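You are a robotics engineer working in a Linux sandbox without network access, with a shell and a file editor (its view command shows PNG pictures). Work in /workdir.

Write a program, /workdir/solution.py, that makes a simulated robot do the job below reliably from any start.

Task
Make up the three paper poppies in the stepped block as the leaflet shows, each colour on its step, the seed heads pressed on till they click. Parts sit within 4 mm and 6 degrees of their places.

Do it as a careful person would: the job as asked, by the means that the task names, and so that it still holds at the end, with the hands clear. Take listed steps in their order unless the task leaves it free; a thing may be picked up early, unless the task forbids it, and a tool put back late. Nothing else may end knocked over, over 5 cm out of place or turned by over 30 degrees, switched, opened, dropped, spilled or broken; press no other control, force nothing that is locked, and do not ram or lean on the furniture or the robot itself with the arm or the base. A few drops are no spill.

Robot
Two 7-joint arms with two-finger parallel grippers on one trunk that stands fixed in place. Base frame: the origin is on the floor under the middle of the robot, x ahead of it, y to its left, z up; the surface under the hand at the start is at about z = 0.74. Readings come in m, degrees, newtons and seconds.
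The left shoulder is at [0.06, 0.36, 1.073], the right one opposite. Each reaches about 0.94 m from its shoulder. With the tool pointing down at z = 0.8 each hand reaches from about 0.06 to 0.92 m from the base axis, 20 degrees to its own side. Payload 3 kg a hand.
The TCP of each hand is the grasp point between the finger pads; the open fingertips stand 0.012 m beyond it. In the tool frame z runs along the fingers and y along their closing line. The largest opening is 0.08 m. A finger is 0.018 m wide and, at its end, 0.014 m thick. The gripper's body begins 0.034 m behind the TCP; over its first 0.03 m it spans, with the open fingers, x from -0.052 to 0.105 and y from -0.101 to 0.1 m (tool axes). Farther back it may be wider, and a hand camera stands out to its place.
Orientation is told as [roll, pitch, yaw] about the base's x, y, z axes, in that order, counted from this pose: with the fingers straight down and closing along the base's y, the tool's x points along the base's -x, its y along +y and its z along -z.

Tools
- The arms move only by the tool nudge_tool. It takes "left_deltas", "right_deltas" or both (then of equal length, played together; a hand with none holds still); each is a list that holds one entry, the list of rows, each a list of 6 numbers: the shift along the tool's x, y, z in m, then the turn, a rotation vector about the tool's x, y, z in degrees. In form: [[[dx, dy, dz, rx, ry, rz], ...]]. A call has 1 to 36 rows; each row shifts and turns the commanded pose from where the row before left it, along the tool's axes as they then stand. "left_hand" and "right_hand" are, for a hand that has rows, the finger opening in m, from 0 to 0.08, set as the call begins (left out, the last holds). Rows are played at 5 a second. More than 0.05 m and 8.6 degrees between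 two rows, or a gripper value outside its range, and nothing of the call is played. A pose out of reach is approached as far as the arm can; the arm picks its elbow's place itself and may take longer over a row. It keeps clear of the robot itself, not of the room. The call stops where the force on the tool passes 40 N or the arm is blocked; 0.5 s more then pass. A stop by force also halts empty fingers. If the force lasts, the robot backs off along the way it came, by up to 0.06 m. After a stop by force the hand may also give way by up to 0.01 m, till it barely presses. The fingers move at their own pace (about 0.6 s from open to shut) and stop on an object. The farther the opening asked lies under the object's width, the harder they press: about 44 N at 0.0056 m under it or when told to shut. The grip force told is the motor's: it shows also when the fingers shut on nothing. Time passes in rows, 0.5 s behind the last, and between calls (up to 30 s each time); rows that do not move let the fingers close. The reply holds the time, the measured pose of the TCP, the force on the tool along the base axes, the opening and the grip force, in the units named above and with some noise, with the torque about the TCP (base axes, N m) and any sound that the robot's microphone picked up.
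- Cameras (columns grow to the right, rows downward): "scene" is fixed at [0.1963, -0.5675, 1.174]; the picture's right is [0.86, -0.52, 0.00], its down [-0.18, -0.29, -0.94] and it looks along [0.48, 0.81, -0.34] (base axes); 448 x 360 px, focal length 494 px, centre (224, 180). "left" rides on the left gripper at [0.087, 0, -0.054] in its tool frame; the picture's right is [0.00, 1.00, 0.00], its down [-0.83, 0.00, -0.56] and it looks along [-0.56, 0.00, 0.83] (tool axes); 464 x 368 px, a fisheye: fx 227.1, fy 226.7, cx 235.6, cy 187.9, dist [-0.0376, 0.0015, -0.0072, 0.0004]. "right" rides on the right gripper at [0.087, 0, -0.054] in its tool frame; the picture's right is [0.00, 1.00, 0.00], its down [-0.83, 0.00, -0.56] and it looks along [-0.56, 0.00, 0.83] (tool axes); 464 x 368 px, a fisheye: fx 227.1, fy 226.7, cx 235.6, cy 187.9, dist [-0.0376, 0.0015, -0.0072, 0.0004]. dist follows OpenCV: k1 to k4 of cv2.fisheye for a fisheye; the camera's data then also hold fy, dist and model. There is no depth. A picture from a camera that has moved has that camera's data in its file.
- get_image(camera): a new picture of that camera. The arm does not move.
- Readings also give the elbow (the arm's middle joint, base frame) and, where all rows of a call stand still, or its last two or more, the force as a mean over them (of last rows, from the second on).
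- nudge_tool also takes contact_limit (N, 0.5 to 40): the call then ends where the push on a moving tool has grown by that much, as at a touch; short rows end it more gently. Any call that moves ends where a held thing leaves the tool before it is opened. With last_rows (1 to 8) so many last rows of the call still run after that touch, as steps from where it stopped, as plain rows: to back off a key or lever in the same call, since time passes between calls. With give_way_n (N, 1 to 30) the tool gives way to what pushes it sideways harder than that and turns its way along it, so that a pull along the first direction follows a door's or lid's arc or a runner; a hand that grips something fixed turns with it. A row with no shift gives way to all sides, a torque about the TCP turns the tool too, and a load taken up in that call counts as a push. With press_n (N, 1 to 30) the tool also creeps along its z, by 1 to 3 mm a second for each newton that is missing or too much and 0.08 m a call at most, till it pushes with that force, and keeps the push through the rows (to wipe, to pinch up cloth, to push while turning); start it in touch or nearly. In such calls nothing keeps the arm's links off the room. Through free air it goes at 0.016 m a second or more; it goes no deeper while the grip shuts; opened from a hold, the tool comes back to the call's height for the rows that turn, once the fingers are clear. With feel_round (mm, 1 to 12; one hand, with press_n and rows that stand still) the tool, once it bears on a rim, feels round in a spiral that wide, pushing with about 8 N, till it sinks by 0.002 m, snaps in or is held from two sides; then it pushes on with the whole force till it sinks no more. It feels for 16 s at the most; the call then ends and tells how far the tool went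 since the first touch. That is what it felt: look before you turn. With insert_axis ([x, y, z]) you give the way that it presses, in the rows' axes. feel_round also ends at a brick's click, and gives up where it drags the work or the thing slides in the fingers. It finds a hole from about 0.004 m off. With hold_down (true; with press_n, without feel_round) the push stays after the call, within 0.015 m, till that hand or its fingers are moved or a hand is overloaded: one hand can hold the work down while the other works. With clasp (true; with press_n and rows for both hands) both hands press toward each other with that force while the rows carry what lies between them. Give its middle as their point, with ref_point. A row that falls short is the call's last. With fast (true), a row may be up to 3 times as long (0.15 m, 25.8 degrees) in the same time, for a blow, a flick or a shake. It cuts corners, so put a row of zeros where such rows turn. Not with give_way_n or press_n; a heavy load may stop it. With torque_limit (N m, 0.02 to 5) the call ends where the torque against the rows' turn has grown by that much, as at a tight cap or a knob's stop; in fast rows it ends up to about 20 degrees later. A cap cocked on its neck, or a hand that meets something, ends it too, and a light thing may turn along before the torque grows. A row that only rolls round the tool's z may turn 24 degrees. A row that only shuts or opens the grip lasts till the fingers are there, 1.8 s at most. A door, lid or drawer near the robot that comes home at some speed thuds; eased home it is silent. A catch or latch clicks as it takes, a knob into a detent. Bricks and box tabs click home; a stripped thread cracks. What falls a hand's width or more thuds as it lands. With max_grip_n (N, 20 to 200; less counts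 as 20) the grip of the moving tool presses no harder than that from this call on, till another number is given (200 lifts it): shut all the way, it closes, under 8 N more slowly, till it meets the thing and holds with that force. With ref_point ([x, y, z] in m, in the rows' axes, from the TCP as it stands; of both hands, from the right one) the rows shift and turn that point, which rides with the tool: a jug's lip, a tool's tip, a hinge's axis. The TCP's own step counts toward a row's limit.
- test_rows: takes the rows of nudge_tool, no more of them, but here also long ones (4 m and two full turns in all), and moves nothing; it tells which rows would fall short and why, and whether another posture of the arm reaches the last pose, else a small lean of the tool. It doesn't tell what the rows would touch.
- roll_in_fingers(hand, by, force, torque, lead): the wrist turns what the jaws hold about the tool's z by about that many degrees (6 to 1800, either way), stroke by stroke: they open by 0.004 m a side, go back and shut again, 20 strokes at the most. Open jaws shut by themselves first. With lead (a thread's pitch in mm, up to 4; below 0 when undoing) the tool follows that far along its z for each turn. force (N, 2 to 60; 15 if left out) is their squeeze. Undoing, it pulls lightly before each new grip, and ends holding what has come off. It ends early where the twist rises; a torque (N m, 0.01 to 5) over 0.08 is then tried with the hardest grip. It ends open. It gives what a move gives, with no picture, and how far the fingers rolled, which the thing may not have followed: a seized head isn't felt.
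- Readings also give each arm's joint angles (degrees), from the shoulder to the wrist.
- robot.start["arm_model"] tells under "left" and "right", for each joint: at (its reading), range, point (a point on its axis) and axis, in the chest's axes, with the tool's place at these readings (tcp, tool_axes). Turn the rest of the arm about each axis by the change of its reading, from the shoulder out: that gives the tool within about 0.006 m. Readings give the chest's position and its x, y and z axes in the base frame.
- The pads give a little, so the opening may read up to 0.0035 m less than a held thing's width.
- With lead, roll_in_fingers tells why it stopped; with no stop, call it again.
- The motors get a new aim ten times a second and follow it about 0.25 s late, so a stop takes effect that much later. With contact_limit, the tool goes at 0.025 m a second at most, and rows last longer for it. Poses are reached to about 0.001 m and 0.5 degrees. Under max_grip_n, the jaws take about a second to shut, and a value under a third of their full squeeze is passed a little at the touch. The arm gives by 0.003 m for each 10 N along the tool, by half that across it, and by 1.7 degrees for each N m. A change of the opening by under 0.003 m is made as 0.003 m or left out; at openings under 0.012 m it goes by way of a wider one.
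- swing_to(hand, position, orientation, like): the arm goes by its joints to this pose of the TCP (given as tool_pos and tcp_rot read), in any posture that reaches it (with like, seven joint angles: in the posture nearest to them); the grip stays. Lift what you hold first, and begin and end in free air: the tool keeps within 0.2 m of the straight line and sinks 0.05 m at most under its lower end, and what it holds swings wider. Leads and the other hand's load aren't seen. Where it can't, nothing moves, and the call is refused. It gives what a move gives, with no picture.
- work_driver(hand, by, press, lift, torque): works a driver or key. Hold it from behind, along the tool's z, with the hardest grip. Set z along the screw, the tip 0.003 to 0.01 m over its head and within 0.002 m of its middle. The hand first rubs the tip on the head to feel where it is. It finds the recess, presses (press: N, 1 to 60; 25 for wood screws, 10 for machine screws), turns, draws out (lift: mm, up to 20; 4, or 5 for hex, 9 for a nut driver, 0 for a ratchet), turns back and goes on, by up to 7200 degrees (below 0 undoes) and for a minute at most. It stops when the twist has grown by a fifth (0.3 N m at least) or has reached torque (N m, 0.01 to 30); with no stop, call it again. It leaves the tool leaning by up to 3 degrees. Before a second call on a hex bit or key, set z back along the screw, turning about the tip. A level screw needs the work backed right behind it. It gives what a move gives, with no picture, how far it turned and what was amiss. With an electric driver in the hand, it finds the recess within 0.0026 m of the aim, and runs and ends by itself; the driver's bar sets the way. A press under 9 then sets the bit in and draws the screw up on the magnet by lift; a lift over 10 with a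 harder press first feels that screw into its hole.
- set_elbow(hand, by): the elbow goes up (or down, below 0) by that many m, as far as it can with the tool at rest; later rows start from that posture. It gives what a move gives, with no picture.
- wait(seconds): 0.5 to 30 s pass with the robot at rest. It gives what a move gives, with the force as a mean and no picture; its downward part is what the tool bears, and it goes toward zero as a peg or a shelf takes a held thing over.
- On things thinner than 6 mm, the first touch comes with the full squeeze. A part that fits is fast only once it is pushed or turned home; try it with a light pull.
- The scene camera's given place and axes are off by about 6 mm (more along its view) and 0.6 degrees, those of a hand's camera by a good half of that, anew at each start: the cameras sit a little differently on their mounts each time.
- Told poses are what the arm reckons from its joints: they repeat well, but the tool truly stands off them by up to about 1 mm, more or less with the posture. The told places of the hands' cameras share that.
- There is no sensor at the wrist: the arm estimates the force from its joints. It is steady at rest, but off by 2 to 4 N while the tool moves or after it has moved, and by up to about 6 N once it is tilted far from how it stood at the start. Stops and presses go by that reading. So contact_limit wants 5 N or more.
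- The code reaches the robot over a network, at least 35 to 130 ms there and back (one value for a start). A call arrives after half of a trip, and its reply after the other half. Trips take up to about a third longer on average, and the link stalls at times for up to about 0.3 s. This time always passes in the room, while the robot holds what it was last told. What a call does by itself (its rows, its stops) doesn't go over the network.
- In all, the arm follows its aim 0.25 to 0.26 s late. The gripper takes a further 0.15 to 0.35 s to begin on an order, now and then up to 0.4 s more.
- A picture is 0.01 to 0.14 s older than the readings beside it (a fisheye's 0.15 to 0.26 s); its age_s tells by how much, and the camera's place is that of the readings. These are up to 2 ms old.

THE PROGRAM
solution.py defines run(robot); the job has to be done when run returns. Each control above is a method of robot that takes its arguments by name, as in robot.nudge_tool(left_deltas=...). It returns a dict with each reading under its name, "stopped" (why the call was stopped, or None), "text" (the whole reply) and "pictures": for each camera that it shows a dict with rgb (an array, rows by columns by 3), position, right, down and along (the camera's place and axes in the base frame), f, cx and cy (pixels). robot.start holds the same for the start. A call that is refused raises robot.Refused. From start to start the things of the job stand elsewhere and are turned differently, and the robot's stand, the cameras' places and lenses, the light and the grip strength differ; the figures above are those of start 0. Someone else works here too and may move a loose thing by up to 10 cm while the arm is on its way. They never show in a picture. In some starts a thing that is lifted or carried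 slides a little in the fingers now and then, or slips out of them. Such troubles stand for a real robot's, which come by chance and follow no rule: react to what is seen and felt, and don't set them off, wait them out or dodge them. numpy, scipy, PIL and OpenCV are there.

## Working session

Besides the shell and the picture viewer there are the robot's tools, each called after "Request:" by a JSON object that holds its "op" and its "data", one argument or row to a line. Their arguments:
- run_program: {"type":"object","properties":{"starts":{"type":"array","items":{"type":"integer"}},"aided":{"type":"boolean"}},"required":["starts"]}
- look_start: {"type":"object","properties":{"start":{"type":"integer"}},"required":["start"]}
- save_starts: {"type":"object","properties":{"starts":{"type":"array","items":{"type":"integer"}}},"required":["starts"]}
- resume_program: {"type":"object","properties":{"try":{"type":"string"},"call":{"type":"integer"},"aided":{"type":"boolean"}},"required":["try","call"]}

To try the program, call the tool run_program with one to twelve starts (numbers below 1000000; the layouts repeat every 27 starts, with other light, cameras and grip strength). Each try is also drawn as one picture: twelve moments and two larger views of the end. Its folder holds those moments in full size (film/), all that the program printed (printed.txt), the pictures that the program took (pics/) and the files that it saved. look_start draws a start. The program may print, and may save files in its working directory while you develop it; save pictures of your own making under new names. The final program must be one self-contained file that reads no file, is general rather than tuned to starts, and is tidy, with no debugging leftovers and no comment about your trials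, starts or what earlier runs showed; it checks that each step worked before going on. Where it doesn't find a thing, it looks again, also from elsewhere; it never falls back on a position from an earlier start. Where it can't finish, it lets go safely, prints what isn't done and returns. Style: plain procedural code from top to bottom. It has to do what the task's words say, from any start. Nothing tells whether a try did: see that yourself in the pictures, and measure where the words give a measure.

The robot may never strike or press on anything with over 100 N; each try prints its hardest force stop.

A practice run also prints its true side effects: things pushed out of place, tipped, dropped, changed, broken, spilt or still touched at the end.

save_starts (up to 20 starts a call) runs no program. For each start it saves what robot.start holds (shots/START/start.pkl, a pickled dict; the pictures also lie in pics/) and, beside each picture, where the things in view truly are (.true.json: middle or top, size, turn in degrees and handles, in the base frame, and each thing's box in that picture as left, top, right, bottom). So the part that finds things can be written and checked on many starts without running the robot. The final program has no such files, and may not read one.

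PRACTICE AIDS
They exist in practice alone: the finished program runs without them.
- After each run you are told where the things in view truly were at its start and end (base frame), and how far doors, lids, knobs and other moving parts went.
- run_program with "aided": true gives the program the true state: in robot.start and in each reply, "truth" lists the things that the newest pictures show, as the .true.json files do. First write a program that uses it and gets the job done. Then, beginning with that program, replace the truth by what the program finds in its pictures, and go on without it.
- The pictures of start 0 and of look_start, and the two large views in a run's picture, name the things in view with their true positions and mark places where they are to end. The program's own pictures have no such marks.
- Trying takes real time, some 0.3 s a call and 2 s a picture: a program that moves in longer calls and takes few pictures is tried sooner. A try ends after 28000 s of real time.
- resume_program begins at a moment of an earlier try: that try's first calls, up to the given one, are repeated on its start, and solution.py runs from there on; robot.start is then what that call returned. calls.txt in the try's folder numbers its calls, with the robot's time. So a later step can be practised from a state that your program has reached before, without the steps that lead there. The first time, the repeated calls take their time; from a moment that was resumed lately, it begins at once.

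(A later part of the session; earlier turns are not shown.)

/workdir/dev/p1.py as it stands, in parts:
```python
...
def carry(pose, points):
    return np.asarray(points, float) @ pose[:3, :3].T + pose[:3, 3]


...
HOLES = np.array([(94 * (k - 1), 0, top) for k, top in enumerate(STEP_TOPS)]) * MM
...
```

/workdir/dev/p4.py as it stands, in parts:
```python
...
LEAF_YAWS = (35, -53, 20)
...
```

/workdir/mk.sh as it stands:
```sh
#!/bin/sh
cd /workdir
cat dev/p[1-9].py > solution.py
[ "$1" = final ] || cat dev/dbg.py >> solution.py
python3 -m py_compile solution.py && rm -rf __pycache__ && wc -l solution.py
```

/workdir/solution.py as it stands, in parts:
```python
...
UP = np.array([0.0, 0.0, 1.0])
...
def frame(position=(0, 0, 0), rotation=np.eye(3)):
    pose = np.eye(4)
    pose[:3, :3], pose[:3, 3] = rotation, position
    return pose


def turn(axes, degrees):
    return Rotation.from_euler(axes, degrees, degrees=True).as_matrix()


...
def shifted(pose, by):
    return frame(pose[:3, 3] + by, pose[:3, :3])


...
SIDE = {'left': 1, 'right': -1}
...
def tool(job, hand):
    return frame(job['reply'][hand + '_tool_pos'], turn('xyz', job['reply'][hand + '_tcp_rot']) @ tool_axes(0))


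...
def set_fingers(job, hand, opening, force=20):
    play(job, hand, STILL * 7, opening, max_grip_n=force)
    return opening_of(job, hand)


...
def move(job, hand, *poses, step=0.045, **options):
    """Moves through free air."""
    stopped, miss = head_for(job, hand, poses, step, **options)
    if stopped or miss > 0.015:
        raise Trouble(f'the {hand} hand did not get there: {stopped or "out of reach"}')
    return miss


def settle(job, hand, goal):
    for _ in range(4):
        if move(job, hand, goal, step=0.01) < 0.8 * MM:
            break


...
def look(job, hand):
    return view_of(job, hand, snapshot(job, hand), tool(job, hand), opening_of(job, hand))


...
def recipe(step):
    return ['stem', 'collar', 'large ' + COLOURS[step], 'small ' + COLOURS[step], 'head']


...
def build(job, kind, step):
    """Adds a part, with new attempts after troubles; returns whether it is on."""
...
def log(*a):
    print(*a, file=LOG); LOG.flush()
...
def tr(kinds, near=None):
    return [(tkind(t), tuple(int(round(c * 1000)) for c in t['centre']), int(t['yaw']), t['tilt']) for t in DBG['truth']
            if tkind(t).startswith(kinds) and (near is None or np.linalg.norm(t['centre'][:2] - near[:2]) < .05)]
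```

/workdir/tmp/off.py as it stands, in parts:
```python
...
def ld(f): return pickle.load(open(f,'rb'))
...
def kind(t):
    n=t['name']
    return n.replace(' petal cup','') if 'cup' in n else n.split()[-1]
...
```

```bash
cd /workdir && cat tmp/lg.sh; grep -v '^  pic' runs/041_start79/log.txt | cut -c1-230 | sed -n 12,140p
```

```text
#!/bin/sh
# lg.sh run start from_pic to_pic [all]
awk -v a=$3 -v b=$4 '/^  pic/{n=$2; next} n>=a && n<=b {print "p" n, $0}' /workdir/runs/$(printf %03d $1)_start$2/log.txt | if [ -z "$5" ]; then grep -v '     t='; else cat; fi | sed 's/  */ /g; s/the force on the tool changed by as much as was asked.*/TOUCH/' | cut -c1-${W:-165}
    t=36 r n=8 move [ 600.1   -0.  1049.4] [0.0, 0.0, 0.0] F [-0.6, -1.5, 1.5] op 0.08  
    t=42 r n=25 move [ 780.  -119.7 1049.4] [0.1, -0.1, -179.7] F [0.2, -1.6, -0.5] op 0.08  
    t=48 r n=25 move [ 740.4 -149.7 1050. ] [0.1, -0.1, 0.0] F [0.8, 0.1, -0.3] op 0.08  
SURVEYED 15 of 15 [array([-1.6, -2.5,  6.2]), array([ 4.2,  1.2, -3.3])]
TAKE head at [628.2  86.5 748.9] build=False [(4.0, 'l', -115, 0), (4.0, 'r', 65, 0), (3.9, 'r', 45, 0)]
    t=59 r n=13 move [ 419.9 -499.5 1049.3] [0.1, -0.1, 0.1] F [0.7, -2.4, -0.2] op 0.08  
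    t=65 l n=17 move [ 617.7   75.7 1030.8] [0.0, -0.3, -115.0] F [-0.9, -0.4, 1.1] op 0.0441  
    t=67 l n=9 move [617.8  75.3 794.6] [0.0, -0.3, -114.9] F [-0.6, -0.2, 0.8] op 0.0441  
  close head v1 m1.00 moved [-0.3  1.7 -0.1] est-true [-0.2  0.4 -0.1] tilt 90.0/90 yaw -136/-136.0
    t=68 l n=2 move [617.1  77.3 788.8] [-0.1, -0.3, -115.4] F [-0.8, 1.0, 1.1] op 0.0441  
    t=71 l n=10 feel_to [616.9  77.  754.4] [0.1, 0.0, -115.8] F [0.0, -0.5, 1.5] op 0.0441  
  feel short [ 0.1 -0.4  0.4]
  close head v2 m0.97 moved [ 0.3  0.  -0.1] est-true [ 0.1  0.5 -0.2] tilt 90.0/90 yaw -136/-136.0
    t=72 l n=2 move [616.8  76.9 754.5] [0.1, 0.0, -115.8] F [-0.2, -0.5, 1.5] op 0.0441  
    t=73 l n=2 move [617.8  77.7 754.4] [0.1, 0.0, -115.8] F [-0.3, -0.2, 1.2] op 0.0441  
    t=74 l n=2 move [617.8  77.7 754.5] [0.1, 0.0, -115.8] F [-0.2, 0.0, 1.2] op 0.0441  
    t=75 l n=2 move [616.9  76.8 753.4] [0.1, 0.0, -115.8] F [-0.5, 0.0, 1.9] op 0.0441  
    t=77 l n=7 set_fingers [616.7  77.7 753.4] [-0.2, 0.2, -115.8] F [0.2, -0.5, 1.9] op 0.0173  
    t=79 l n=5 move [616.8  78.2 793.1] [-0.5, 0.5, -115.8] F [-0.1, 0.6, 0.7] op 0.0173  
DOWN head
    t=82 l n=13 move [ 512.5   28.1 1030.3] [-0.2, -0.1, -160.7] F [-0.4, 0.9, 1.6] op 0.0173  
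    t=85 l n=10 move [512.   28.4 783.1] [-0.2, -0.1, -160.6] F [-0.6, 0.2, 0.4] op 0.0173  
    t=87 l n=9 feel_to [511.9  28.7 755. ] [-0.4, 0.4, -160.7] F [-0.8, -0.8, 1.5] op 0.0173  
  feel short [0.  0.2 0.6]
    t=89 l n=7 set_fingers [511.9  28.7 755. ] [-0.4, 0.4, -160.7] F [-0.8, -0.7, 1.3] op 0.0443  
    t=91 l n=4 move [511.8  28.1 798.7] [-0.4, 0.4, -160.6] F [-1.7, -0.2, 1.0] op 0.0443  
  close head v1 m0.96 moved [-1.8  7.3 -0. ] est-true [ 0.2 -0.3 -0.2] tilt 90.0/90 yaw -160/110.0
TAKE head at [477.2 307.8 740. ] build=False [(1.1, 'l', -15, 34), (1.1, 'l', 0, 34), (1.0, 'r', -180, 34)]
    t=98 l n=30 move [ 480.7  307.9 1029.6] [-0.1, 33.7, -15.4] F [-0.3, -0.2, -0.2] op 0.0443  
    t=100 l n=9 move [479.8 308.  799.9] [0.0, 33.9, -14.9] F [-0.2, 0.2, -1.0] op 0.0443  
  close head v1 m0.49 moved [-1.6  0.9  0.1] est-true [-35.5 278.7   6.5] tilt 0.0/90 yaw -35/110.0
    t=101 l n=2 move [478.6 308.5 793.8] [0.0, 33.9, -14.9] F [-0.3, -0.2, 0.2] op 0.0443  
    t=104 l n=10 feel_to [478.3 308.2 759.8] [0.0, 33.9, -14.9] F [-0.1, 0.6, 0.2] op 0.0443  
  feel short [0.1 0.2 0.1]
TROUBLE the head is not where it was match 0.31451612903225806
    t=109 l n=20 recover [ 479.8  308.1 1030.1] [-0.1, 33.9, -15.0] F [-1.2, 0.6, -1.6] op 0.0443  
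    t=110 r n=2 recover [ 420.4 -499.8 1049.5] [0.1, -0.1, 0.1] F [0.4, 0.4, -0.4] op 0.08  
SURVEY
    t=112 l n=9 move [ 421.1  299.8 1049.8] [0.0, -0.1, -0.2] F [-0.7, 0.1, 1.6] op 0.0443  
    t=114 l n=8 move [ 420.5  550.  1050.4] [0.1, 0.2, 0.1] F [0.3, -0.6, 0.3] op 0.0443  
    t=118 l n=10 move [ 740.6  549.3 1048.6] [0.1, 0.3, 0.1] F [0.2, 0.0, 0.5] op 0.0443  
    t=124 l n=25 move [ 789.6  419.6 1048.7] [-0.1, 0.0, 179.8] F [-0.5, -0.1, 0.5] op 0.0443  
    t=126 l n=9 move [ 779.5  139.  1049.9] [-0.2, 0.0, 179.8] F [-0.8, 0.7, 2.3] op 0.0443  
    t=133 l n=25 move [ 699.9  200.4 1050.3] [-0.3, -0.1, 0.0] F [0.1, 1.0, 0.9] op 0.0443  
    t=135 l n=9 move [ 420.3   79.9 1051.1] [-0.2, 0.3, -0.1] F [-0.4, -0.3, 0.4] op 0.0443  
    t=138 l n=12 move [ 420.2  499.9 1050.8] [-0.2, 0.3, -0.1] F [-0.7, 0.3, 0.4] op 0.0443  
    t=142 r n=10 move [ 420.5 -150.1 1049.6] [0.1, -0.1, 0.1] F [-0.8, -1.3, 0.6] op 0.08  
    t=144 r n=8 move [ 600.7   -0.3 1049.4] [0.1, -0.1, 0.1] F [-0.3, -0.6, 1.5] op 0.08  
    t=151 r n=25 move [ 779.7 -120.6 1049. ] [0.1, -0.2, 179.8] F [-2.2, -1.4, -0.1] op 0.08  
    t=158 r n=25 move [ 740.6 -150.3 1050.1] [0.1, 0.0, 0.0] F [0.9, -0.9, 1.1] op 0.08  
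SURVEYED 15 of 15 [array([-1.6, -2.5,  6.2]), array([ 4.2,  1.2, -3.3])]
TAKE head at [451.9 397.7 740. ] build=False [(1.1, 'l', -120, 34), (0.4, 'r', -120, 34), (0.1, 'l', -75, 34)]
    t=170 r n=13 move [ 419.5 -499.8 1049.7] [0.1, 0.1, 0.0] F [0.0, 0.3, 0.4] op 0.08  
    t=176 l n=22 move [ 450.9  394.9 1030.5] [-0.3, 34.2, -120.1] F [-1.0, 0.3, 1.5] op 0.0443  
    t=178 l n=9 move [450.7 395.8 800.2] [-0.3, 34.1, -120.0] F [-2.2, -1.4, 1.9] op 0.0443  
TROUBLE the head is not where it was match 0.0
    t=183 l n=17 recover [ 450.3  396.7 1030.3] [-0.3, 34.1, -120.0] F [-0.3, -0.5, 0.8] op 0.0443  
    t=184 r n=2 recover [ 419.4 -499.8 1049.7] [0.0, 0.1, 0.0] F [-0.6, -0.9, 0.7] op 0.08  
SURVEY
    t=188 l n=22 move [ 420.   300.7 1050.4] [0.1, 0.1, -0.2] F [-1.6, 0.9, 1.5] op 0.0443  
    t=191 l n=8 move [ 419.8  550.8 1049.4] [-0.3, -0.2, 0.1] F [-1.2, -0.7, 0.4] op 0.0443  
    t=194 l n=10 move [ 740.3  549.5 1048.7] [-0.3, 0.0, 0.1] F [0.0, -0.7, 0.0] op 0.0443  
    t=200 l n=25 move [ 789.9  419.7 1050.3] [-0.2, 0.1, 179.7] F [-0.6, 1.2, 0.1] op 0.0443  
    t=202 l n=9 move [ 779.6  139.8 1049.9] [-0.2, 0.1, 179.8] F [-0.5, -0.3, 1.3] op 0.0443  
    t=208 l n=25 move [ 699.9  199.3 1049.8] [-0.2, 0.1, 0.3] F [0.2, 0.1, 0.7] op 0.0443  
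    t=210 l n=9 move [ 419.8   80.1 1049.8] [-0.1, -0.3, -0.1] F [0.7, -0.3, 1.2] op 0.0443  
    t=214 l n=12 move [ 420.5  500.1 1049.8] [-0.1, 0.0, -0.1] F [-0.3, 0.0, 0.9] op 0.0443  
    t=218 r n=10 move [ 419.8 -149.9 1049.5] [0.0, 0.1, 0.0] F [0.2, -0.5, 0.2] op 0.08  
    t=220 r n=8 move [ 600.7   -0.3 1048.4] [0.0, 0.2, 0.0] F [-0.1, -2.0, 1.7] op 0.08  
    t=225 r n=25 move [ 780.2 -120.2 1049.6] [0.1, -0.1, 179.8] F [0.4, 0.3, 0.2] op 0.08  
    t=232 r n=25 move [ 740.9 -150.3 1049.6] [-0.1, -0.1, 0.2] F [-0.3, -1.0, -0.2] op 0.08  
SURVEYED 15 of 15 [array([-1.6, -2.5,  6.2]), array([ 4.2,  1.2, -3.3])]
TAKE head at [451.8 397.  740. ] build=False [(0.9, 'l', 60, 34), (0.1, 'l', -75, 34), (0.0, 'l', 45, 34)]
    t=243 r n=13 move [ 420.6 -500.7 1049.3] [-0.1, -0.1, 0.3] F [2.2, -0.5, 2.0] op 0.08  
    t=247 l n=14 move [ 454.2  399.4 1029.6] [0.3, 34.1, 60.2] F [0.7, 0.3, -0.1] op 0.0443  
    t=250 l n=9 move [453.2 399.  798.6] [0.1, 33.9, 60.0] F [-1.2, 0.4, -0.7] op 0.0443  
  close head v1 m0.55 moved [ 2.2 -4.4  0. ] est-true [-57.  362.6   6.5] tilt 0.0/90 yaw 138/110.0
    t=251 l n=2 move [455.7 395.2 793. ] [0.1, 33.9, 60.0] F [0.3, 1.3, -0.1] op 0.0443  
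    t=253 l n=10 feel_to [455.4 394.8 759.8] [0.1, 33.9, 60.0] F [-1.4, 1.1, 0.4] op 0.0443  
  feel short [-0.  -0.2  0.2]
  close head v2 m0.39 moved [-0.5  0.2  0. ] est-true [-57.5 362.8   6.5] tilt 0.0/90 yaw 112/110.0
    t=254 l n=2 move [455.4 394.8 759.8] [0.1, 33.9, 60.0] F [-1.4, 1.1, 0.5] op 0.0443  
    t=257 l n=7 set_fingers [455.1 395.1 759.8] [-0.3, 34.1, 59.7] F [-0.1, 1.0, -0.9] op 0.0224  
    t=258 l n=6 move [454.9 394.9 799.9] [-0.3, 34.1, 59.7] F [-1.1, 0.2, -1.0] op 0.0224  
DOWN head
    t=264 l n=26 move [ 366.   317.6 1029.7] [-0.5, -21.1, -29.9] F [-0.2, 0.0, 2.6] op 0.0222  
    t=267 l n=9 move [367.4 317.6 967. ] [-0.4, -20.8, -30.0] F [-0.7, 1.2, 1.5] op 0.0222  ['left hand out of reach, approached as far as the arm can: row 3 (row 3: joint 2, 4 at its end (1 is at the shoulder); short by 0.027 m a
TROUBLE the left hand did not get there: out of reach match 0.3870967741935484
    t=269 l n=6 recover [ 367.8  317.  1030.3] [-0.3, -20.8, -30.0] F [-1.6, 0.7, 2.3] op 0.0222  
    t=270 r n=2 recover [ 420.6 -500.7 1049.4] [-0.2, -0.1, 0.3] F [0.1, -2.1, 0.9] op 0.08  
DOWN head
    t=271 l n=3 move [ 366.3  316.3 1030.2] [-0.3, -20.8, -30.0] F [-0.5, -0.1, 1.7] op 0.0222  
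    t=274 l n=9 move [367.5 316.4 966.8] [-0.6, -20.8, -29.8] F [-1.5, -0.4, 1.4] op 0.0222  ['left hand out of reach, approached as far as the arm can: row 3 (row 3: joint 2, 4 at its end (1 is at the shoulder); short by 0.027 m 
TROUBLE the left hand did not get there: out of reach match 0.3870967741935484
    t=276 l n=6 recover [ 367.2  316.9 1030. ] [-0.5, -20.7, -29.8] F [-0.5, -1.0, 1.2] op 0.0222  
    t=276 r n=2 recover [ 420.9 -500.9 1049.1] [-0.2, -0.1, 0.3] F [0.8, -1.5, 0.3] op 0.08  
DOWN head
    t=278 l n=3 move [ 366.4  316.1 1030.2] [0.0, -20.9, -30.5] F [0.1, 0.5, 0.8] op 0.0222  
    t=281 l n=9 move [367.5 316.7 966.3] [-0.1, -21.0, -30.5] F [-0.5, -0.3, 1.5] op 0.0222  ['left hand out of reach, approached as far as the arm can: row 3 (row 3: joint 2, 4 at its end (1 is at the shoulder); short by 0.027 m 
TROUBLE the left hand did not get there: out of reach match 0.3870967741935484
    t=283 l n=6 recover [ 368.   316.9 1030.5] [-0.1, -20.9, -30.5] F [-1.5, 0.4, 2.3] op 0.0222  
    t=284 r n=2 recover [ 420.8 -501.1 1049. ] [-0.2, -0.1, 0.3] F [1.0, -1.1, 0.2] op 0.08  
DOWN head
    t=285 l n=3 move [ 367.   316.6 1030.5] [-0.6, -20.7, -29.8] F [-1.5, 0.4, 1.9] op 0.0222  
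    t=288 l n=9 move [368.6 316.9 961.5] [-0.6, -20.7, -29.8] F [-1.6, -0.1, 2.1] op 0.0222  ['left hand out of reach, approached as far as the arm can: row 3 (row 3: joint 2, 4 at its end (1 is at the shoulder); short by 0.021 m 
TROUBLE the left hand did not get there: out of reach match 0.3870967741935484
    t=290 l n=6 recover [ 368.1  317.1 1029.7] [-0.5, -20.7, -29.8] F [-0.8, -0.9, 1.8] op 0.0222  
    t=291 r n=2 recover [ 421.  -501.3 1048.8] [-0.2, -0.1, 0.3] F [0.6, -0.4, 0.7] op 0.08  
    t=295 l n=21 move [ 455.4  395.  1029.4] [-0.5, 34.1, 59.4] F [-0.8, 1.8, -0.1] op 0.0222  
    t=300 l n=9 move [454.1 396.2 790. ] [0.0, 34.0, 59.9] F [-0.3, 0.4, -0.8] op 0.0222  
    t=302 l n=9 feel_to [454.7 395.7 761.2] [0.0, 34.0, 59.9] F [-1.3, 0.2, 0.0] op 0.0222  
  feel short [-0.4  0.6  0.4]
    t=304 l n=7 set_fingers [454.8 395.7 761.2] [0.0, 34.0, 59.9] F [-1.1, 0.3, -0.1] op 0.0443  
    t=306 l n=4 move [454.7 395.9 805.2] [0.0, 34.0, 59.8] F [-0.7, 1.8, -0.3] op 0.0443  
    t=310 l n=19 move [ 420.2  500.8 1050.7] [-0.2, -0.1, 0.2] F [-0.6, -0.2, 1.1] op 0.0443  
```

```bash
cd /workdir && W=200 tmp/lg.sh 41 41 43 51 all; echo; W=200 tmp/lg.sh 41 49 0 100 | grep -v 'feel short' | head -60
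```

```text
p43 hold collar m0.81 at [ 0.3 0. 19. ] change [-0.1 0. 0.1] 0.4deg est-true [0.4 1.5 0.7] tilt 0.5/1 yaw 42/-138.0
p43 t=304 l n=7 set_fingers [652.4 279.5 865.8] [0.0, -1.4, -116.0] F [-0.1, -0.4, 0.3] op 0.0284 
p43 t=305 l n=6 move [652.2 279.4 910.7] [0.0, -1.4, -116.1] F [0.6, -0.7, 0.9] op 0.0284 
p44 seated m0.70 collar est-true [-0.9 1.7 -1. ] tilt 0.0/0 yaw 43/-138.0
p44 TAKE collar at [689.4 491.6 739.8] build=True [(2.2, 'l', 87, 0), (2.2, 'l', -63, 0), (2.0, 'l', -258, 0)]
p44 t=312 l n=30 move [ 688.7 491.9 1031. ] [0.0, -0.2, 87.0] F [-0.5, 0.2, 1.7] op 0.0254 
p44 t=316 l n=9 move [688.5 491.8 800. ] [0.0, -0.2, 86.4] F [0.0, 3.8, 0.1] op 0.0254 
p45 close collar v1 m0.93 moved [ 0.9 -1.2 0.2] est-true [-0.7 0.5 0.1] tilt 0.0/0 yaw 101/101.0
p45 t=317 l n=2 move [689.9 490.5 793.3] [0.0, -0.2, 86.5] F [-0.2, -0.8, 0.4] op 0.0254 
p45 t=319 l n=10 feel_to [689.9 490.8 759.3] [0.0, -0.2, 86.4] F [0.1, 0.3, -0.4] op 0.0254 
p45 feel short [-0.4 0.3 0.2]
p46 close collar v2 m0.71 moved [0.7 0.7 0.4] est-true [0. 1.2 0.4] tilt 0.0/0 yaw 102/101.0
p46 t=320 l n=2 move [690.7 491.6 759.9] [-0.1, 0.0, 86.1] F [0.3, -0.1, 0.2] op 0.0254 
p46 t=323 l n=7 set_fingers [690.7 491.8 759.8] [-0.1, 0.0, 86.1] F [0.4, 0.4, 0.1] op 0.0162 
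p46 t=325 l n=6 move [691.2 492.3 799.6] [-0.1, 0.0, 86.1] F [-0.7, 0.6, -0.4] op 0.0162 
p46 PUT collar 0 call 142
p46 t=331 l n=26 move [ 640.3 175.9 1030.7] [0.0, -0.4, -63.7] F [-0.2, 1.2, 0.0] op 0.0162 
p46 t=332 l n=4 move [640.1 175.1 951.9] [0.0, 0.1, -64.2] F [-1.9, -0.1, 1.2] op 0.0162 
p47 t=334 l n=3 move [685.2 197.1 952. ] [0.0, 0.1, -64.2] F [0.2, -0.4, -1.4] op 0.0162 
p48 hold collar m0.75 at [ 1. 0. 19.4] change [ 0.4 0. -0. ] 0.5deg est-true [-0.2 0.9 0.6] tilt 0.6/1 yaw -41/-41.0
p48 mouth m0.96 [662.8 186.3 906.2] off nominal [ 0.2 -0. 0.2]
p48 t=335 l n=3 move [663.5 185.5 943.6] [-0.3, -0.5, -71.8] F [-0.3, -0.5, 0.1] op 0.0162 
p48 t=336 l n=3 move [662.6 185.6 928.7] [0.2, -0.4, -72.3] F [-0.5, -0.1, -0.4] op 0.0162 
p48 t=339 l n=8 feel_to [663. 185.3 903.8] [0.2, -0.4, -72.3] F [0.9, 1.2, -0.4] op 0.0165 
p48 feel short [ 0.2 -0.3 -0.6]
p48 t=340 l n=6 slip_on [662.8 185.4 898.1] [0.2, -0.4, -72.3] F [0.1, 1.1, -0.2] op 0.0165 
p48 t=342 l n=6 feel_to [663.3 185.3 878. ] [0.2, -0.4, -72.3] F [-2.9, -1.6, 0.6] op 0.0165 
p48 feel short [ 0.4 -0.2 -0.4]
p48 probe collar True taps 1 off [0. 0.] err [ 0.1 -0.2 -0.7] z -47.5
p49 hold collar m0.88 at [ 1. -0. 19.4] change [ 0. -0. 0.] 0.1deg est-true [0.1 1.1 0.6] tilt 0.3/0 yaw -49/-49.0
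p49 t=345 l n=7 set_fingers [663.2 185.3 878. ] [0.2, -0.4, -72.3] F [-2.7, -1.6, 0.6] op 0.0284 
p49 t=346 l n=6 move [662.8 185.2 923.4] [0.2, -0.4, -72.3] F [0.2, -0.2, 0.5] op 0.0284 
p50 seated m0.80 collar est-true [-0.4 2.3 -1. ] tilt 0.0/0 yaw 131/-61.0
p50 TAKE large pink at [787.2 500.1 739.9] build=True [(2.7, 'l', -255, 0), (2.6, 'l', 90, 0), (2.5, 'l', 75, 0)]
p50 t=353 l n=27 move [ 786.6 500.8 1028.7] [0.0, 0.2, 105.2] F [-2.1, -0.6, 0.5] op 0.0254 
p50 t=356 l n=9 move [786. 499.8 810.9] [0.0, 0.2, 105.1] F [-1.6, 0.4, -0.3] op 0.0254 
p51 close large pink v1 m0.95 moved [ 1.7 -0.7 0.1] est-true [-0.1 0.3 0.5] tilt 0.0/0 yaw 126/-17.0
p51 t=358 l n=2 move [787.8 499.5 805. ] [0.0, 0.2, 105.1] F [-1.3, 0.4, -0.6] op 0.0254 
p51 t=360 l n=10 feel_to [787.8 499.4 770.5] [0.0, 0.2, 105.1] F [-0.5, -0.8, 1.4] op 0.0254 
p51 feel short [-1.1 0.1 -0.5]

p SURVEY
p11 SURVEYED 15 of 15 [array([ 0.2, 2.1, -2.8]), array([ 1.5, 3.4, -1.5])]
p11 TAKE head at [498. 126.1 740. ] build=False [(1.1, 'l', -120, 34), (1.1, 'l', -135, 34), (1.1, 'l', -150, 34)]
p12 TROUBLE the head is not where it was match 0.0
p12 SURVEY
p23 SURVEYED 15 of 15 [array([ 0.2, 2.1, -2.8]), array([ 1.5, 3.4, -1.5])]
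p23 TAKE head at [498.2 126. 739.9] build=False [(1.0, 'l', 15, 34), (1.0, 'l', -165, 34), (0.9, 'r', -165, 34)]
p24 close head v1 m0.54 moved [1.4 0.2 0. ] est-true [-73.3 205.2 6.4] tilt 0.0/90 yaw -71/-66.0
p25 TROUBLE the head is not where it was match 0.33620689655172414
p25 SURVEY
p36 SURVEYED 15 of 15 [array([ 0.2, 2.1, -2.8]), array([ 1.5, 3.4, -1.5])]
p36 TAKE head at [497.6 126.2 739.9] build=False [(1.0, 'l', -165, 34), (0.9, 'r', -165, 34), (0.9, 'l', -165, 38)]
p37 close head v1 m0.40 moved [ 5. 0.7 -0. ] est-true [-70.4 205.9 6.4] tilt 0.0/90 yaw -83/-66.0
p38 TROUBLE the head is not where it was match 0.19827586206896552
p38 SURVEY
p49 SURVEYED 15 of 15 [array([ 0.2, 2.1, -2.8]), array([ 1.5, 3.4, -1.5])]
p49 TAKE stem at [808.9 49.2 745.8] build=True [(2.7, 'l', -45, 12), (2.5, 'l', -45, 22), (2.3, 'l', -45, 30)]
p50 close stem v1 m0.71 moved [-2.8 0.1 0.1] est-true [-1.5 2.2 0.4] tilt 0.3/0 yaw -0/-85.0
p51 close stem v2 m0.74 moved [ 0. -0.2 0.4] est-true [-1.6 2.1 0.8] tilt 0.2/0 yaw -0/-85.0
p51 PUT stem 2 call 76
p53 hold stem m1.00 at [ 20.7 -0.1 108.9] change [-1.2 -0.1 0.1] 0.8deg est-true [-1.1 1.9 0.3] tilt 0.9/0 yaw 1/-85.0
p53 mouth m1.00 [667.6 186.6 767.3] off nominal [-0.3 0.1 -0. ]
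p53 probe stem True taps 1 off [0. 0.] err [-0.3 0.5 0.4] z -20.5
p54 hold stem m0.75 at [ 21.8 0.2 108.1] change [ 1.1 0.2 -0.8] 0.6deg est-true [-1. 1.8 0.8] tilt 0.5/1 yaw 1/-85.0
p55 seated m0.95 stem est-true [-0. 0.4 -3.2] tilt 0.0/0 yaw -90/-85.0
p55 TAKE head at [497.6 126.2 739.9] build=False [(0.5, 'l', 60, 34), (0.4, 'l', 60, 38), (0.1, 'r', 60, 34)]
p56 close head v1 m0.50 moved [1.7 0.6 0.1] est-true [-73.7 205.8 6.5] tilt 0.0/90 yaw 1/-66.0
p57 TROUBLE the head is not where it was match 0.3652173913043478
p57 SURVEY
p68 SURVEYED 14 of 14 [array([ 0.2, 2.1, -2.8]), array([ 1.5, 3.4, -1.5])]
p68 TAKE head at [498. 125.5 739.9] build=False [(-0.4, 'l', -120, 34), (-0.5, 'l', -120, 38), (-0.5, 'l', 15, 34)]
p69 TROUBLE the head is not where it was match 0.0
p69 SURVEY
p80 SURVEYED 14 of 14 [array([ 0.2, 2.1, -2.8]), array([ 1.5, 3.4, -1.5])]
p80 TAKE head at [497.5 126.2 739.9] build=False [(-0.5, 'l', 15, 34), (-0.5, 'l', -165, 34), (-0.6, 'r', -165, 34)]
p81 close head v1 m0.52 moved [1.8 0.5 0. ] est-true [-73.7 205.6 6.4] tilt 0.0/90 yaw -39/-66.0
p82 TROUBLE the head is not where it was match 0.3793103448275862
p82 SURVEY
p93 SURVEYED 14 of 14 [array([ 0.2, 2.1, -2.8]), array([ 1.5, 3.4, -1.5])]
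p93 TAKE stem at [812.9 -2.1 746.1] build=True [(2.4, 'l', -45, 22), (2.2, 'l', -45, 30), (2.0, 'l', -60, 22)]
p94 close stem v1 m0.73 moved [-1.5 -0.3 0.1] est-true [-0.7 2.6 0.6] tilt 0.1/0 yaw -0/-85.0
p95 close stem v2 m0.75 moved [ 0.1 -0.6 0. ] est-true [-0.7 2.3 0.6] tilt 0.3/0 yaw 0/-85.0
p95 PUT stem 1 call 150
p97 hold stem m0.99 at [ 38.8 -0. 103.3] change [-0.6 -0. -0.1] 0.5deg est-true [-1.1 1.1 0.6] tilt 0.4/0 yaw 15/-70.0
p97 mouth m1.00 [667.3 281.1 780.1] off nominal [-0.3 -0.6 -0. ]
p97 probe stem True taps 1 off [0. 0.] err [-0.3 -0.3 0.1] z -21.8
p98 hold stem m0.74 at [ 40.4 -0.1 102. ] change [ 1.5 -0.1 -1.2] 0.9deg est-true [-1.8 1.3 0.3] tilt 0.4/1 yaw 15/-70.0
p99 seated m0.97 stem est-true [-0.4 0.7 -2.4] tilt 0.0/1 yaw -90/-70.0
p99 TAKE large pink at [770.4 392.1 737.7] build=False [(3.9, 'l', -15, 0), (3.9, 'l', 0, 0), (3.9, 'l', 15, 0)]
p100 close large pink v1 m0.98 moved [-1.3 0.5 2.1] est-true [-0.8 0.7 0.3] tilt 0.0/0 yaw 129/-15.0
```

```bash
cd /workdir && cat tmp/off.py; cat tmp/jb.py; cat tmp/trace.py; ls tmp
```

```text
import sys,os,pickle; sys.path[:0]=['/workdir/dev','/workdir/tmp']
import glob
for f in sorted(glob.glob('/workdir/dev/p[1-9].py')): exec(compile(open(f).read(),f,'exec'))
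np.set_printoptions(precision=2,suppress=True,linewidth=200)
def ld(f): return pickle.load(open(f,'rb'))
def toolpose(st,h): return frame(st[h+'_tool_pos'],turn('xyz',st[h+'_tcp_rot'])@np.diag([-1.,1,-1]))
def woodof(pic): return np.median(pic['rgb'][20:200,90:380].reshape(-1,3).astype(np.float32),0)
def draw(view,items,span=None,n=400,gain=150):
    """zoom on items [(shape,pose)]"""
    allp=np.vstack([carry(p,q) for s,p in items[:1] for q,_ in s]);uv=project(view,allp)
    c=(uv.min(0)+uv.max(0))/2;span=span or max(uv.max(0)-uv.min(0))*1.15+10;sc=n/span
    u,v=np.meshgrid(np.arange(n),np.arange(n))
    m=np.stack([c[0]-(u-n/2)/sc,c[1]-(v-n/2)/sc],-1).astype(np.float32)
    im=cv2.remap(view['rgb'],m[...,0],m[...,1],cv2.INTER_CUBIC)
    im=np.ascontiguousarray(np.clip(im*[1.17,1,.75]*gain,0,255).astype(np.uint8)[:,:,::-1])
    for s,p in items:
        P,N,px,off=edges(s,p,view,2.5)
        for q,o in zip(project(view,P),off):
            x=((c-q)*sc+n/2).round().astype(int)
            cv2.circle(im,tuple(int(a) for a in x),1,(255,255,0) if abs(o)<1.5 else (0,0,255),-1)
    return im
def tile(I,cols,out='/workdir/tmp/z.png'):
    I=list(I)
    while len(I)%cols: I.append(np.zeros_like(I[0]))
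    cv2.imwrite(out,np.vstack([np.hstack(I[i:i+cols]) for i in range(0,len(I),cols)]))
def txt(im,t): cv2.putText(im,str(t),(2,16),0,.5,(0,255,255),1);return im
def dpose(a,b):
    d=np.linalg.inv(a)@b;return np.r_[d[:3,3]*1000,Rotation.from_matrix(d[:3,:3]).as_rotvec(degrees=True)]
def kind(t):
    n=t['name']
    return n.replace(' petal cup','') if 'cup' in n else n.split()[-1]
def truepose(t):
    k=kind(t);c=np.array(t['centre']);z0=t['foot_top_z'][0]
    if k=='head' and t['tilt']>45:
        R=turn('z',t['yaw'])@turn('y',90);return frame(c-R[:,2]*.0155,R)
    return frame([c[0],c[1],z0],turn('z',t['yaw']))
def descend(cost,x,step=.5,rounds=3):
    x=np.array(x,float);c=cost(x)
    for r in range(rounds):
        for i in range(len(x)):
            for sg in(1,-1):
                ok=False
                while True:
                    y=x.copy();y[i]+=sg*step;d=cost(y)
                    if d<c: x,c,ok=y,d,True
                    else: break
                if ok: break
        step*=.6
    return x,c
def ecost(o,cap=2.5): return np.minimum(np.nan_to_num(o,nan=cap)**2,cap*cap)
def surveyviews(run,pat='s*.pkl'):
    D=[ld(f) for f in sorted(glob.glob(f'/workdir/runs/{run}/{pat}'))];V=[];TR={}
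    for h,ds in(('left',D[:6]),('right',D[6:])):
        wood=woodof(ds[0]['pic']);M,q=camera_mount([d['pic'] for d in ds],wood)
        for d in ds:
            T=toolpose(d['state'],h);V.append(hide(make_view(d['pic'],T@M,wood),finger_pieces(.08)+PALM,T))
            for t in d['truth']: TR[t['name'],tuple(t['centre'])]=t
    return V,list(TR.values())
def report(k,found,TR):
    o=[]
    for p,q in found:
        ts=[t for t in TR if kind(t)==k];c=middle(k,p)
        t=min(ts,key=lambda t:np.linalg.norm(c[:2]-t['centre'][:2]));e=np.linalg.norm(c[:2]-t['centre'][:2])*1000
        ax=p[:3,2] if k=='head' else p[:3,0];per={'collar':180}.get(k,360)
        ye=(heading(ax)-t['yaw']+per/2)%per-per/2 if k in('head','collar','block') else 0
        o.append(f'{q:.2f}/{e:.1f}mm/{ye:.0f}' if e<15 else f'[{q:.2f} FALSE {c[0]:.2f},{c[1]:.2f}]')
    return f'{k}: '+'  '.join(o)

def rdir(run):
    return glob.glob(f'/workdir/runs/{run[0]:03d}_start{run[1]}' if isinstance(run,tuple) else f'/workdir/runs/{run:03d}_start*')[0]
def pk(run,n):
    return ld(f'{rdir(run)}/p{n:03d}.pkl')
def vw(run,n,job=None):
    d=pk(run,n);job=job or d['job'];h=d['hand']
    return view_of(job,h,d['pic'],toolpose(d['state'],h),d['state'][h+'_opening'])
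def raw(run,ns,cols=3,sc=1.2):
    I=[]
    for n in ns:
        d=pk(run,n);i=cv2.resize(d['pic']['rgb'][::-1,::-1,::-1],None,fx=sc,fy=sc,interpolation=cv2.INTER_CUBIC)
        i=np.clip(i*(150/np.percentile(i,80)),0,255).astype(np.uint8)
        I.append(txt(np.ascontiguousarray(i),f"{n} {d['hand']} {d['why'][-3]}"))
    tile(I,cols)
from off import *
def fulljob(run,n,first=1):
    job=pk(run,n)['job']
    V=[vw(run,m,job) for m in range(first,first+11)]
    j0=pk(run,first+11)['job']
    job['unknown']=unknown_things(V,things_there(j0)); job['bare']=from_above(V,'table',0)>0
    job['tried']=[]; job.setdefault('builder','left')
    return job
def mapimg(job,extra=()):
    h=relief(things_there(job)); u=job['unknown'][0]
    im=np.dstack([np.clip(u*900,0,255),np.clip(h*2500,0,255),job['bare']*50]).astype(np.uint8)
    im=np.ascontiguousarray(im[::-1,::-1]); im=cv2.resize(im,None,fx=1.4,fy=1.4,interpolation=cv2.INTER_NEAREST)
    return im
if __name__=='__main__':
    job=fulljob((20,12),60)
    for p in job['loose']:
        if p['kind']=='collar':
            print(p['pose'][:3,3],heading(p['pose'][:3,0]))
            ar=surroundings(things_there(job,p))
            print([(round(r,1),h,round(heading(q[:3,1])-90)) for r,h,q in rated_grasps(job,p,ar,True)])
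            print([(round(r,1),h,round(heading(q[:3,1])-90)) for r,h,q in rated_grasps(job,p,ar,False)][:5])
            around = surroundings(things_there(job, p, 0))
            for r,h,q in rated_grasps(job,p,ar,True):
                held=np.linalg.inv(q)@p['pose']
                for spin in (0,180):
                    P=seat_of(job,'collar',0,'let_go',spin)@np.linalg.inv(held)
                    print('  ',spin,rate(job,'left',P,.028,around),wrist_turn('left',P),forearm('left',P)[1])
    print(job['built'],job['block'][:3,3],heading(job['block'][:3,0]))
    tile([mapimg(job),mapimg(fulljob((20,11),14))],2)
"""trace.py run start kind: changes of true state over pictures"""
from off import *
import sys
r=(int(sys.argv[1]),int(sys.argv[2]));K=sys.argv[3];first=int(sys.argv[4]) if len(sys.argv)>4 else 1
last=None
for n in range(first,len(glob.glob(rdir(r)+'/p*.pkl'))+1):
    d=pk(r,n);s=[(tuple(int(round(c*1000)) for c in t['centre']),int(t['yaw']),t['tilt']) for t in d['truth'] if kind(t).startswith(K)]
    if s!=last: print(n,d['why'][-4:-2],s)
    last=s
X.pkl
bun.py
callof.sh
cls.py
col.py
det.py
drops.py
ed.py
hold.py
jb.py
jolt.py
lay.png
lay.py
lf.py
lf2.py
lf3.py
lf4.py
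lg.sh
m1.png
m2.png
mkexp.sh
mont.py
moved.py
off.py
pad.py
pad2.py
pk.py
plan.py
res.py
shp.py
sm.py
st.py
st2.py
t1.py
t10.py
t11.py
t12.py
t2.py
t3.py
t4.py
t5.py
t6.py
t7.py
t8.py
t9.py
trace.py
truth.py
walls.py
yaw.py
z.png
z2.png
```

```bash
cd /workdir/tmp && cat > spin.py <<'E'
"""spin.py RUN..: when seated cups turn, and final yaw errors"""
from off import *
import sys
for run in sys.argv[1:]:
  for dd in sorted(glob.glob(f'/workdir/runs/{int(run):03d}_start*'),key=lambda d:int(d.split('start')[1])):
    last={};out=[];fin={};B=None;prev={}
    for n,f in enumerate(sorted(glob.glob(dd+'/p*.pkl')),1):
        d=ld(f);job=d['job']
        if 'block' not in job or not d['truth']: continue
        for t in d['truth']:
            if kind(t)=='block': B=t
        for t in d['truth']:
            k=kind(t).split()[0]
            if k not in('large','small','collar'): continue
            for s in range(3):
                H=carry(job['block'],HOLES[s])
                if np.linalg.norm(t['centre'][:2]-H[:2])<.004 and t['centre'][2]>.79:
                    fin[k,s]=t
                    if (k,s) in last and t['centre'][2]<H[2]+.1105:
                        dy=(t['yaw']-last[k,s]+180)%360-180
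                        if abs(dy)>=3: out.append(f"p{prev[k,s]}-{n} {k}{s} {dy:+.0f} ({d['why'][-3][:9]} {len(job['built'][s])})")
                    last[k,s]=t['yaw'];prev[k,s]=n
    err=lambda k,s,y,per: round((fin[k,s]['yaw']-B['yaw']-y+per/2)%per-per/2) if (k,s) in fin else None
    print(dd.split('/')[-1],'leaf',[err('collar',s,LEAF_YAWS[s],180) for s in range(3)],'large',[err('large',s,0,72) for s in range(3)],'small',[err('small',s,36,90) for s in range(3)],'|','; '.join(out))
E
python3 spin.py 41
```

```text
041_start30 leaf [-1, 0, -1] large [1, 1, 0] small [2, -1, -2] | 
041_start39 leaf [1, -1, -1] large [-2, 2, 0] small [-3, -4, 0] | 
041_start41 leaf [-12, -1, 1] large [0, 1, 5] small [-1, -2, 7] | p49-50 collar0 -12 (check_sea 1); p72-73 large2 +5 (check_sea 3)
041_start49 leaf [0, 0, 0] large [-1, 1, -1] small [2, 0, -1] | 
041_start73 leaf [0, -1, 0] large [-1, -3, 3] small [0, -11, 1] | p61-62 collar0 -8 (check_sea 1)
041_start75 leaf [0, -1, 1] large [-1, 1, 2] small [-2, 1, 1] | p67-68 collar2 +6 (check_sea 1)
041_start77 leaf [-1, -1, 2] large [-2, 0, -4] small [-6, 3, -3] | p49-50 collar2 +11 (check_sea 1); p61-62 collar0 -4 (check_sea 1)
041_start78 leaf [1, -1, 1] large [12, 1, 1] small [11, -2, -3] | p43-44 collar2 +7 (check_sea 1); p88-89 large0 +11 (check_sea 3)
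041_start79 leaf [None, None, None] large [None, None, None] small [None, None, None] | 
041_start80 leaf [0, -1, -1] large [1, 0, -2] small [0, -4, -6] | 
041_start85 leaf [0, 0, -1] large [2, 0, 5] small [-5, 5, 7] | p80-81 large2 +4 (check_sea 3)
041_start86 leaf [0, -1, 0] large [27, 0, -1] small [23, 3, -3] | p94-95 large0 +28 (check_sea 3)
```

```bash
cd /workdir && W=200 tmp/lg.sh 41 86 92 95 all; echo; W=200 tmp/lg.sh 41 78 86 89 all; cat dev/e21.py; cat tmp/mkexp.sh
```

```text
p92 close small orange v2 m0.91 moved [-0. -0. 0.2] est-true [ 0.2 -0.1 0.3] tilt 0.0/0 yaw 127/-52.0
p92 t=665 l n=2 move [778.6 492.3 769.4] [0.0, -0.2, 90.1] F [-1.6, -0.9, 1.1] op 0.0043 
p92 t=666 l n=2 move [778.8 492.4 770.5] [0.1, -0.2, 90.1] F [-2.2, -1.2, 0.2] op 0.0043 
p92 t=667 l n=2 move [779.5 491.6 770.3] [0.0, -0.2, 90.1] F [-2.4, -0.7, -0.2] op 0.0043 
p92 t=671 l n=7 set_fingers [779.5 492.1 769.9] [0.1, 0.2, 90.1] F [-2.0, -0.5, 1.0] op 0.0161 
p92 t=673 l n=5 move [779.1 492.2 809.4] [0.1, 0.2, 90.1] F [0.3, -1.0, 0.0] op 0.0161 
p92 PUT small orange 0 call 296
p92 t=679 l n=29 move [ 646.3 335.2 1031.9] [0.0, 0.1, -86.1] F [-0.1, 0.4, 0.0] op 0.0161 
p92 t=681 l n=4 move [646.3 333.9 964. ] [0.0, 0.1, -86.0] F [0.9, 0.1, -0.3] op 0.0161 
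p93 t=682 l n=3 move [695.8 337.5 962.2] [-0.1, 0.1, -86.0] F [-0.2, -0.4, -0.1] op 0.0161 
p94 hold small orange m0.82 at [ 0.4 0. 29.9] change [ 0.4 0. -0.2] 0.8deg est-true [-0.2 0.8 -1.2] tilt 0.7/0 yaw -46/132.0
p94 mouth m0.98 [672.1 336.2 906.7] off nominal [0.6 0.8 0.3]
p94 t=683 l n=2 move [671.7 336.4 954.9] [0.2, -0.9, -89.1] F [0.1, -0.6, -2.9] op 0.0161 
p94 t=684 l n=3 move [671.9 336.2 939.4] [0.1, -0.9, -89.1] F [1.3, 0.6, -0.8] op 0.0161 
p94 t=686 l n=6 slip_on [672. 336. 933.2] [0.1, -0.9, -89.1] F [-0.2, 0.2, -0.4] op 0.0164 
p94 t=688 l n=5 feel_to [672. 335.9 919.6] [0.1, -0.9, -89.1] F [0.1, -0.9, 0.8] op 0.0164 
p94 feel short [ 0. -0.2 -0. ]
p94 probe small True taps 1 off [0. 0.] err [-0.1 -0.1 -0.2] z -17.0
p94 t=690 l n=7 set_fingers [671.9 335.9 919.7] [0.1, -0.9, -89.1] F [0.2, -0.9, 0.1] op 0.0059 
p94 t=692 l n=6 move [671.8 335. 965.1] [0.1, -0.9, -89.1] F [-0.4, 0.0, -2.1] op 0.0059 
p95 seated m0.87 small orange est-true [-1.5 -0.6 -0. ] tilt 0.0/0 yaw -85/154.0
p95 TAKE head at [535.3 56.9 749.1] build=True [(4.0, 'r', 87, 0)]
p95 t=696 l n=15 move [ 419.7 498.8 1050.5] [0.4, 0.1, -0.1] F [0.0, -1.4, -1.1] op 0.0059 
p95 t=700 r n=15 move [ 534.1 61.7 1030.1] [-0.2, 0.3, 86.6] F [0.8, -1.1, -0.4] op 0.0443 
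p95 t=702 r n=9 move [534.8 61.5 793.9] [-0.1, -0.2, 86.6] F [1.1, -1.1, 0.1] op 0.0443 

p86 close small orange v2 m0.75 moved [0.2 0.1 0. ] est-true [-0.7 1.5 -0.2] tilt 0.0/0 yaw 129/129.0
p86 t=577 l n=2 move [781. 357.5 769.7] [0.1, 0.1, -15.0] F [-0.5, -0.1, -1.1] op 0.0064 
p86 t=582 l n=7 set_fingers [781.1 357.5 769.3] [0.1, 0.1, -15.0] F [-0.4, 0.8, -1.6] op 0.016 
p86 t=583 l n=5 move [780.9 357.6 809.3] [0.1, 0.1, -15.0] F [-0.6, 2.4, -0.6] op 0.016 
p86 PUT small orange 0 call 289
p86 t=586 l n=10 move [ 620.4 281.5 1029. ] [-0.4, 0.0, -8.4] F [1.1, 0.3, -1.5] op 0.016 
p86 t=587 l n=4 move [620.3 280.6 962.3] [0.0, -0.1, -8.4] F [0.0, 0.9, -1.4] op 0.016 
p87 t=588 l n=3 move [628. 331. 962.2] [0.0, -0.1, -8.4] F [-0.6, 0.2, 0.0] op 0.016 
p88 hold small orange m0.77 at [-0.5 0.2 27.7] change [-0.2 0.2 -2.3] 0.3deg est-true [-1.4 1.2 1. ] tilt 0.1/1 yaw 134/135.0
p88 mouth m0.83 [623.6 305.3 906.3] off nominal [-0.6 -0.1 0.5]
p88 t=590 l n=2 move [623. 304.7 952.2] [0.0, -0.1, -6.9] F [-0.3, -0.1, 0.3] op 0.0164 
p88 t=591 l n=3 move [623.2 305. 936.8] [0.0, -0.1, -6.9] F [0.0, 1.7, -1.2] op 0.0164 
p88 t=592 l n=6 slip_on [623.5 305. 930.2] [0.0, -0.1, -6.9] F [0.0, -0.4, 0.7] op 0.0164 
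p88 t=594 l n=5 feel_to [623.6 304.8 918.5] [0.0, -0.2, -6.9] F [0.0, -1.2, 1.9] op 0.0164 
p88 feel short [ 0.5 -0.3 1.1]
p88 probe small True taps 1 off [0. 0.] err [ 0.1 -0.1 -0.2] z -15.5
p88 t=596 l n=7 set_fingers [623.3 305. 917.6] [0.0, -0.1, -6.9] F [-0.2, -0.3, -1.0] op 0.0064 
p88 t=598 l n=6 move [622.8 305.1 962.3] [0.0, -0.1, -6.9] F [-0.4, 0.4, -0.2] op 0.0064 
p89 seated m0.91 small orange est-true [ 1.2 0.4 -0.8] tilt 0.0/0 yaw -80/147.0
p89 TAKE head at [374.2 14. 749.2] build=True [(4.0, 'r', -239, 0)]
p89 t=601 l n=10 move [ 419.8 499.6 1050.7] [0.1, -0.2, 0.1] F [0.0, 1.0, -0.7] op 0.0064 
p89 t=606 r n=18 move [ 370.8 17.8 1028.9] [0.1, 0.1, 121.4] F [-0.8, -0.5, -1.5] op 0.0448 
p89 t=609 r n=9 move [371.7 17.4 793.6] [0.1, 0.2, 121.4] F [-0.8, 0.4, -0.3] op 0.0448 

def run(robot):
    job = {'robot': robot, 'reply': robot.start, 'heard': [], 'mount': {}, 'wood': {}, 'surveyed': False,
           'loose': [], 'fixtures': [], 'unknown': [], 'tried': [], 'held': None, 'moves': Counter(),
           'built': [[], [], []], 'undone': []}
    job['aim'] = {hand: tool(job, hand) for hand in SIDE}; hand = 'left'
    for kind in recipe(2)[:4]: build(job, kind, 2)
    g = shifted(tool(job, hand), -UP * .046)
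    def yaws():
        look(job, hand)
        return {t[0].split()[0]: t[2] for t in tr(('small pink', 'large pink', 'stem', 'collar'), g[:3, 3])}
    y0 = yaws(); print(y0, tr('small pink'), g[:3, 3])
    for n, (shut, dz, free) in enumerate(((.020, .001, .005), (.020, 0, .005), (.019, .0007, .005), (.020, .001, .005), (.020, 0, .005), (.019, .0007, .005))):
        out = []
        for k in range(9):
            G = frame(g[:3, 3], turn('z', (11 * k - 44) * (-1) ** n) @ g[:3, :3])
            move(job, hand, shifted(G, UP * .02), opening=.005); move(job, hand, G, step=.008); settle(job, hand, G)
            w = set_fingers(job, hand, shut); z = tool(job, hand)[2, 3]
            move(job, hand, shifted(job['aim'][hand], UP * .006), step=.01)
            move(job, hand, shifted(job['aim'][hand], UP * (z + dz - tool(job, hand)[2, 3])), step=.004); e = tool(job, hand)[2, 3] - z
            set_fingers(job, hand, free)
            move(job, hand, shifted(G, UP * .045), step=.02); y1 = yaws()
            out.append('/'.join(str((y1[n] - y0[n] + 180) % 360 - 180) if n in y0 and n in y1 else '?' for n in ('small', 'large', 'collar')) + '(%.1f,%.0f)' % (e * 1000, w * 1e4)); y0 = y1
        print(shut, dz, free, w, ' '.join(out))
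#!/bin/sh
# mkexp.sh eNN run start pic : experiment with the job of that picture built in
cd /workdir
cat dev/p[1-9].py dev/dbg.py > solution.py
python3 - >> solution.py <<PY
import pickle,glob
d=pickle.load(open(glob.glob('runs/%03d_start%d'%($2,$3))[0]+'/p%03d.pkl'%$4,'rb'))
print(); print('JOB =',repr(pickle.dumps(d['job'])))
PY
cat dev/$1.py >> solution.py
python3 -m py_compile solution.py && rm -rf __pycache__
```

```bash
cd /workdir
cat > dev/e22.py <<'E'

def run(robot):
    job = {'robot': robot, 'reply': robot.start, 'heard': [], 'mount': {}, 'wood': {}, 'surveyed': False,
           'loose': [], 'fixtures': [], 'unknown': [], 'tried': [], 'held': None, 'moves': Counter(),
           'built': [[], [], []], 'undone': []}
    job['aim'] = {hand: tool(job, hand) for hand in SIDE}; hand = 'left'
    for kind in recipe(2)[:4]: build(job, kind, 2)
    g = shifted(tool(job, hand), -UP * .0455)
    rng = np.random.default_rng(int(g[0, 3] * 1e5))
    def yaws():
        look(job, hand)
        return {t[0].split()[0]: t[2] for t in tr(('small pink', 'large pink', 'stem', 'collar'), g[:3, 3])}
    y0 = yaws(); out = {}
    for k in range(9):
        for n, (dz, stages) in enumerate(((.001, ()), (.001, (.017, .014)), (.001, (.0155,)), (0, ()), (0, (.017, .014)), (0, (.0155,)), (-.001, (.017, .014)))):
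            G = frame(g[:3, 3], turn('z', rng.uniform(-30, 30)) @ g[:3, :3])
            move(job, hand, shifted(G, UP * .02), G, step=.012); settle(job, hand, G)
            w = set_fingers(job, hand, .020); z = tool(job, hand)[2, 3]
            move(job, hand, shifted(job['aim'][hand], [*rng.normal(0, .0004, 2), .006]), step=.01)
            move(job, hand, shifted(job['aim'][hand], UP * (z + dz - tool(job, hand)[2, 3])), step=.004); e = tool(job, hand)[2, 3] - z
            ws = [set_fingers(job, hand, s) for s in stages]
            set_fingers(job, hand, .005)
            move(job, hand, shifted(G, UP * .04), step=.02); y1 = yaws()
            d = [(y1[n] - y0[n] + 180) % 360 - 180 if n in y0 and n in y1 else 99 for n in ('small', 'large', 'collar')]
            log('EXP', n, round(e * 1000, 1), w, ws, d); y0 = y1
            out.setdefault((dz, stages), []).append(max(d, key=abs))
    for key, v in out.items(): print(key, v)
E
./mk.sh; cat dev/e22.py >> solution.py
```

```text
1361 solution.py
```

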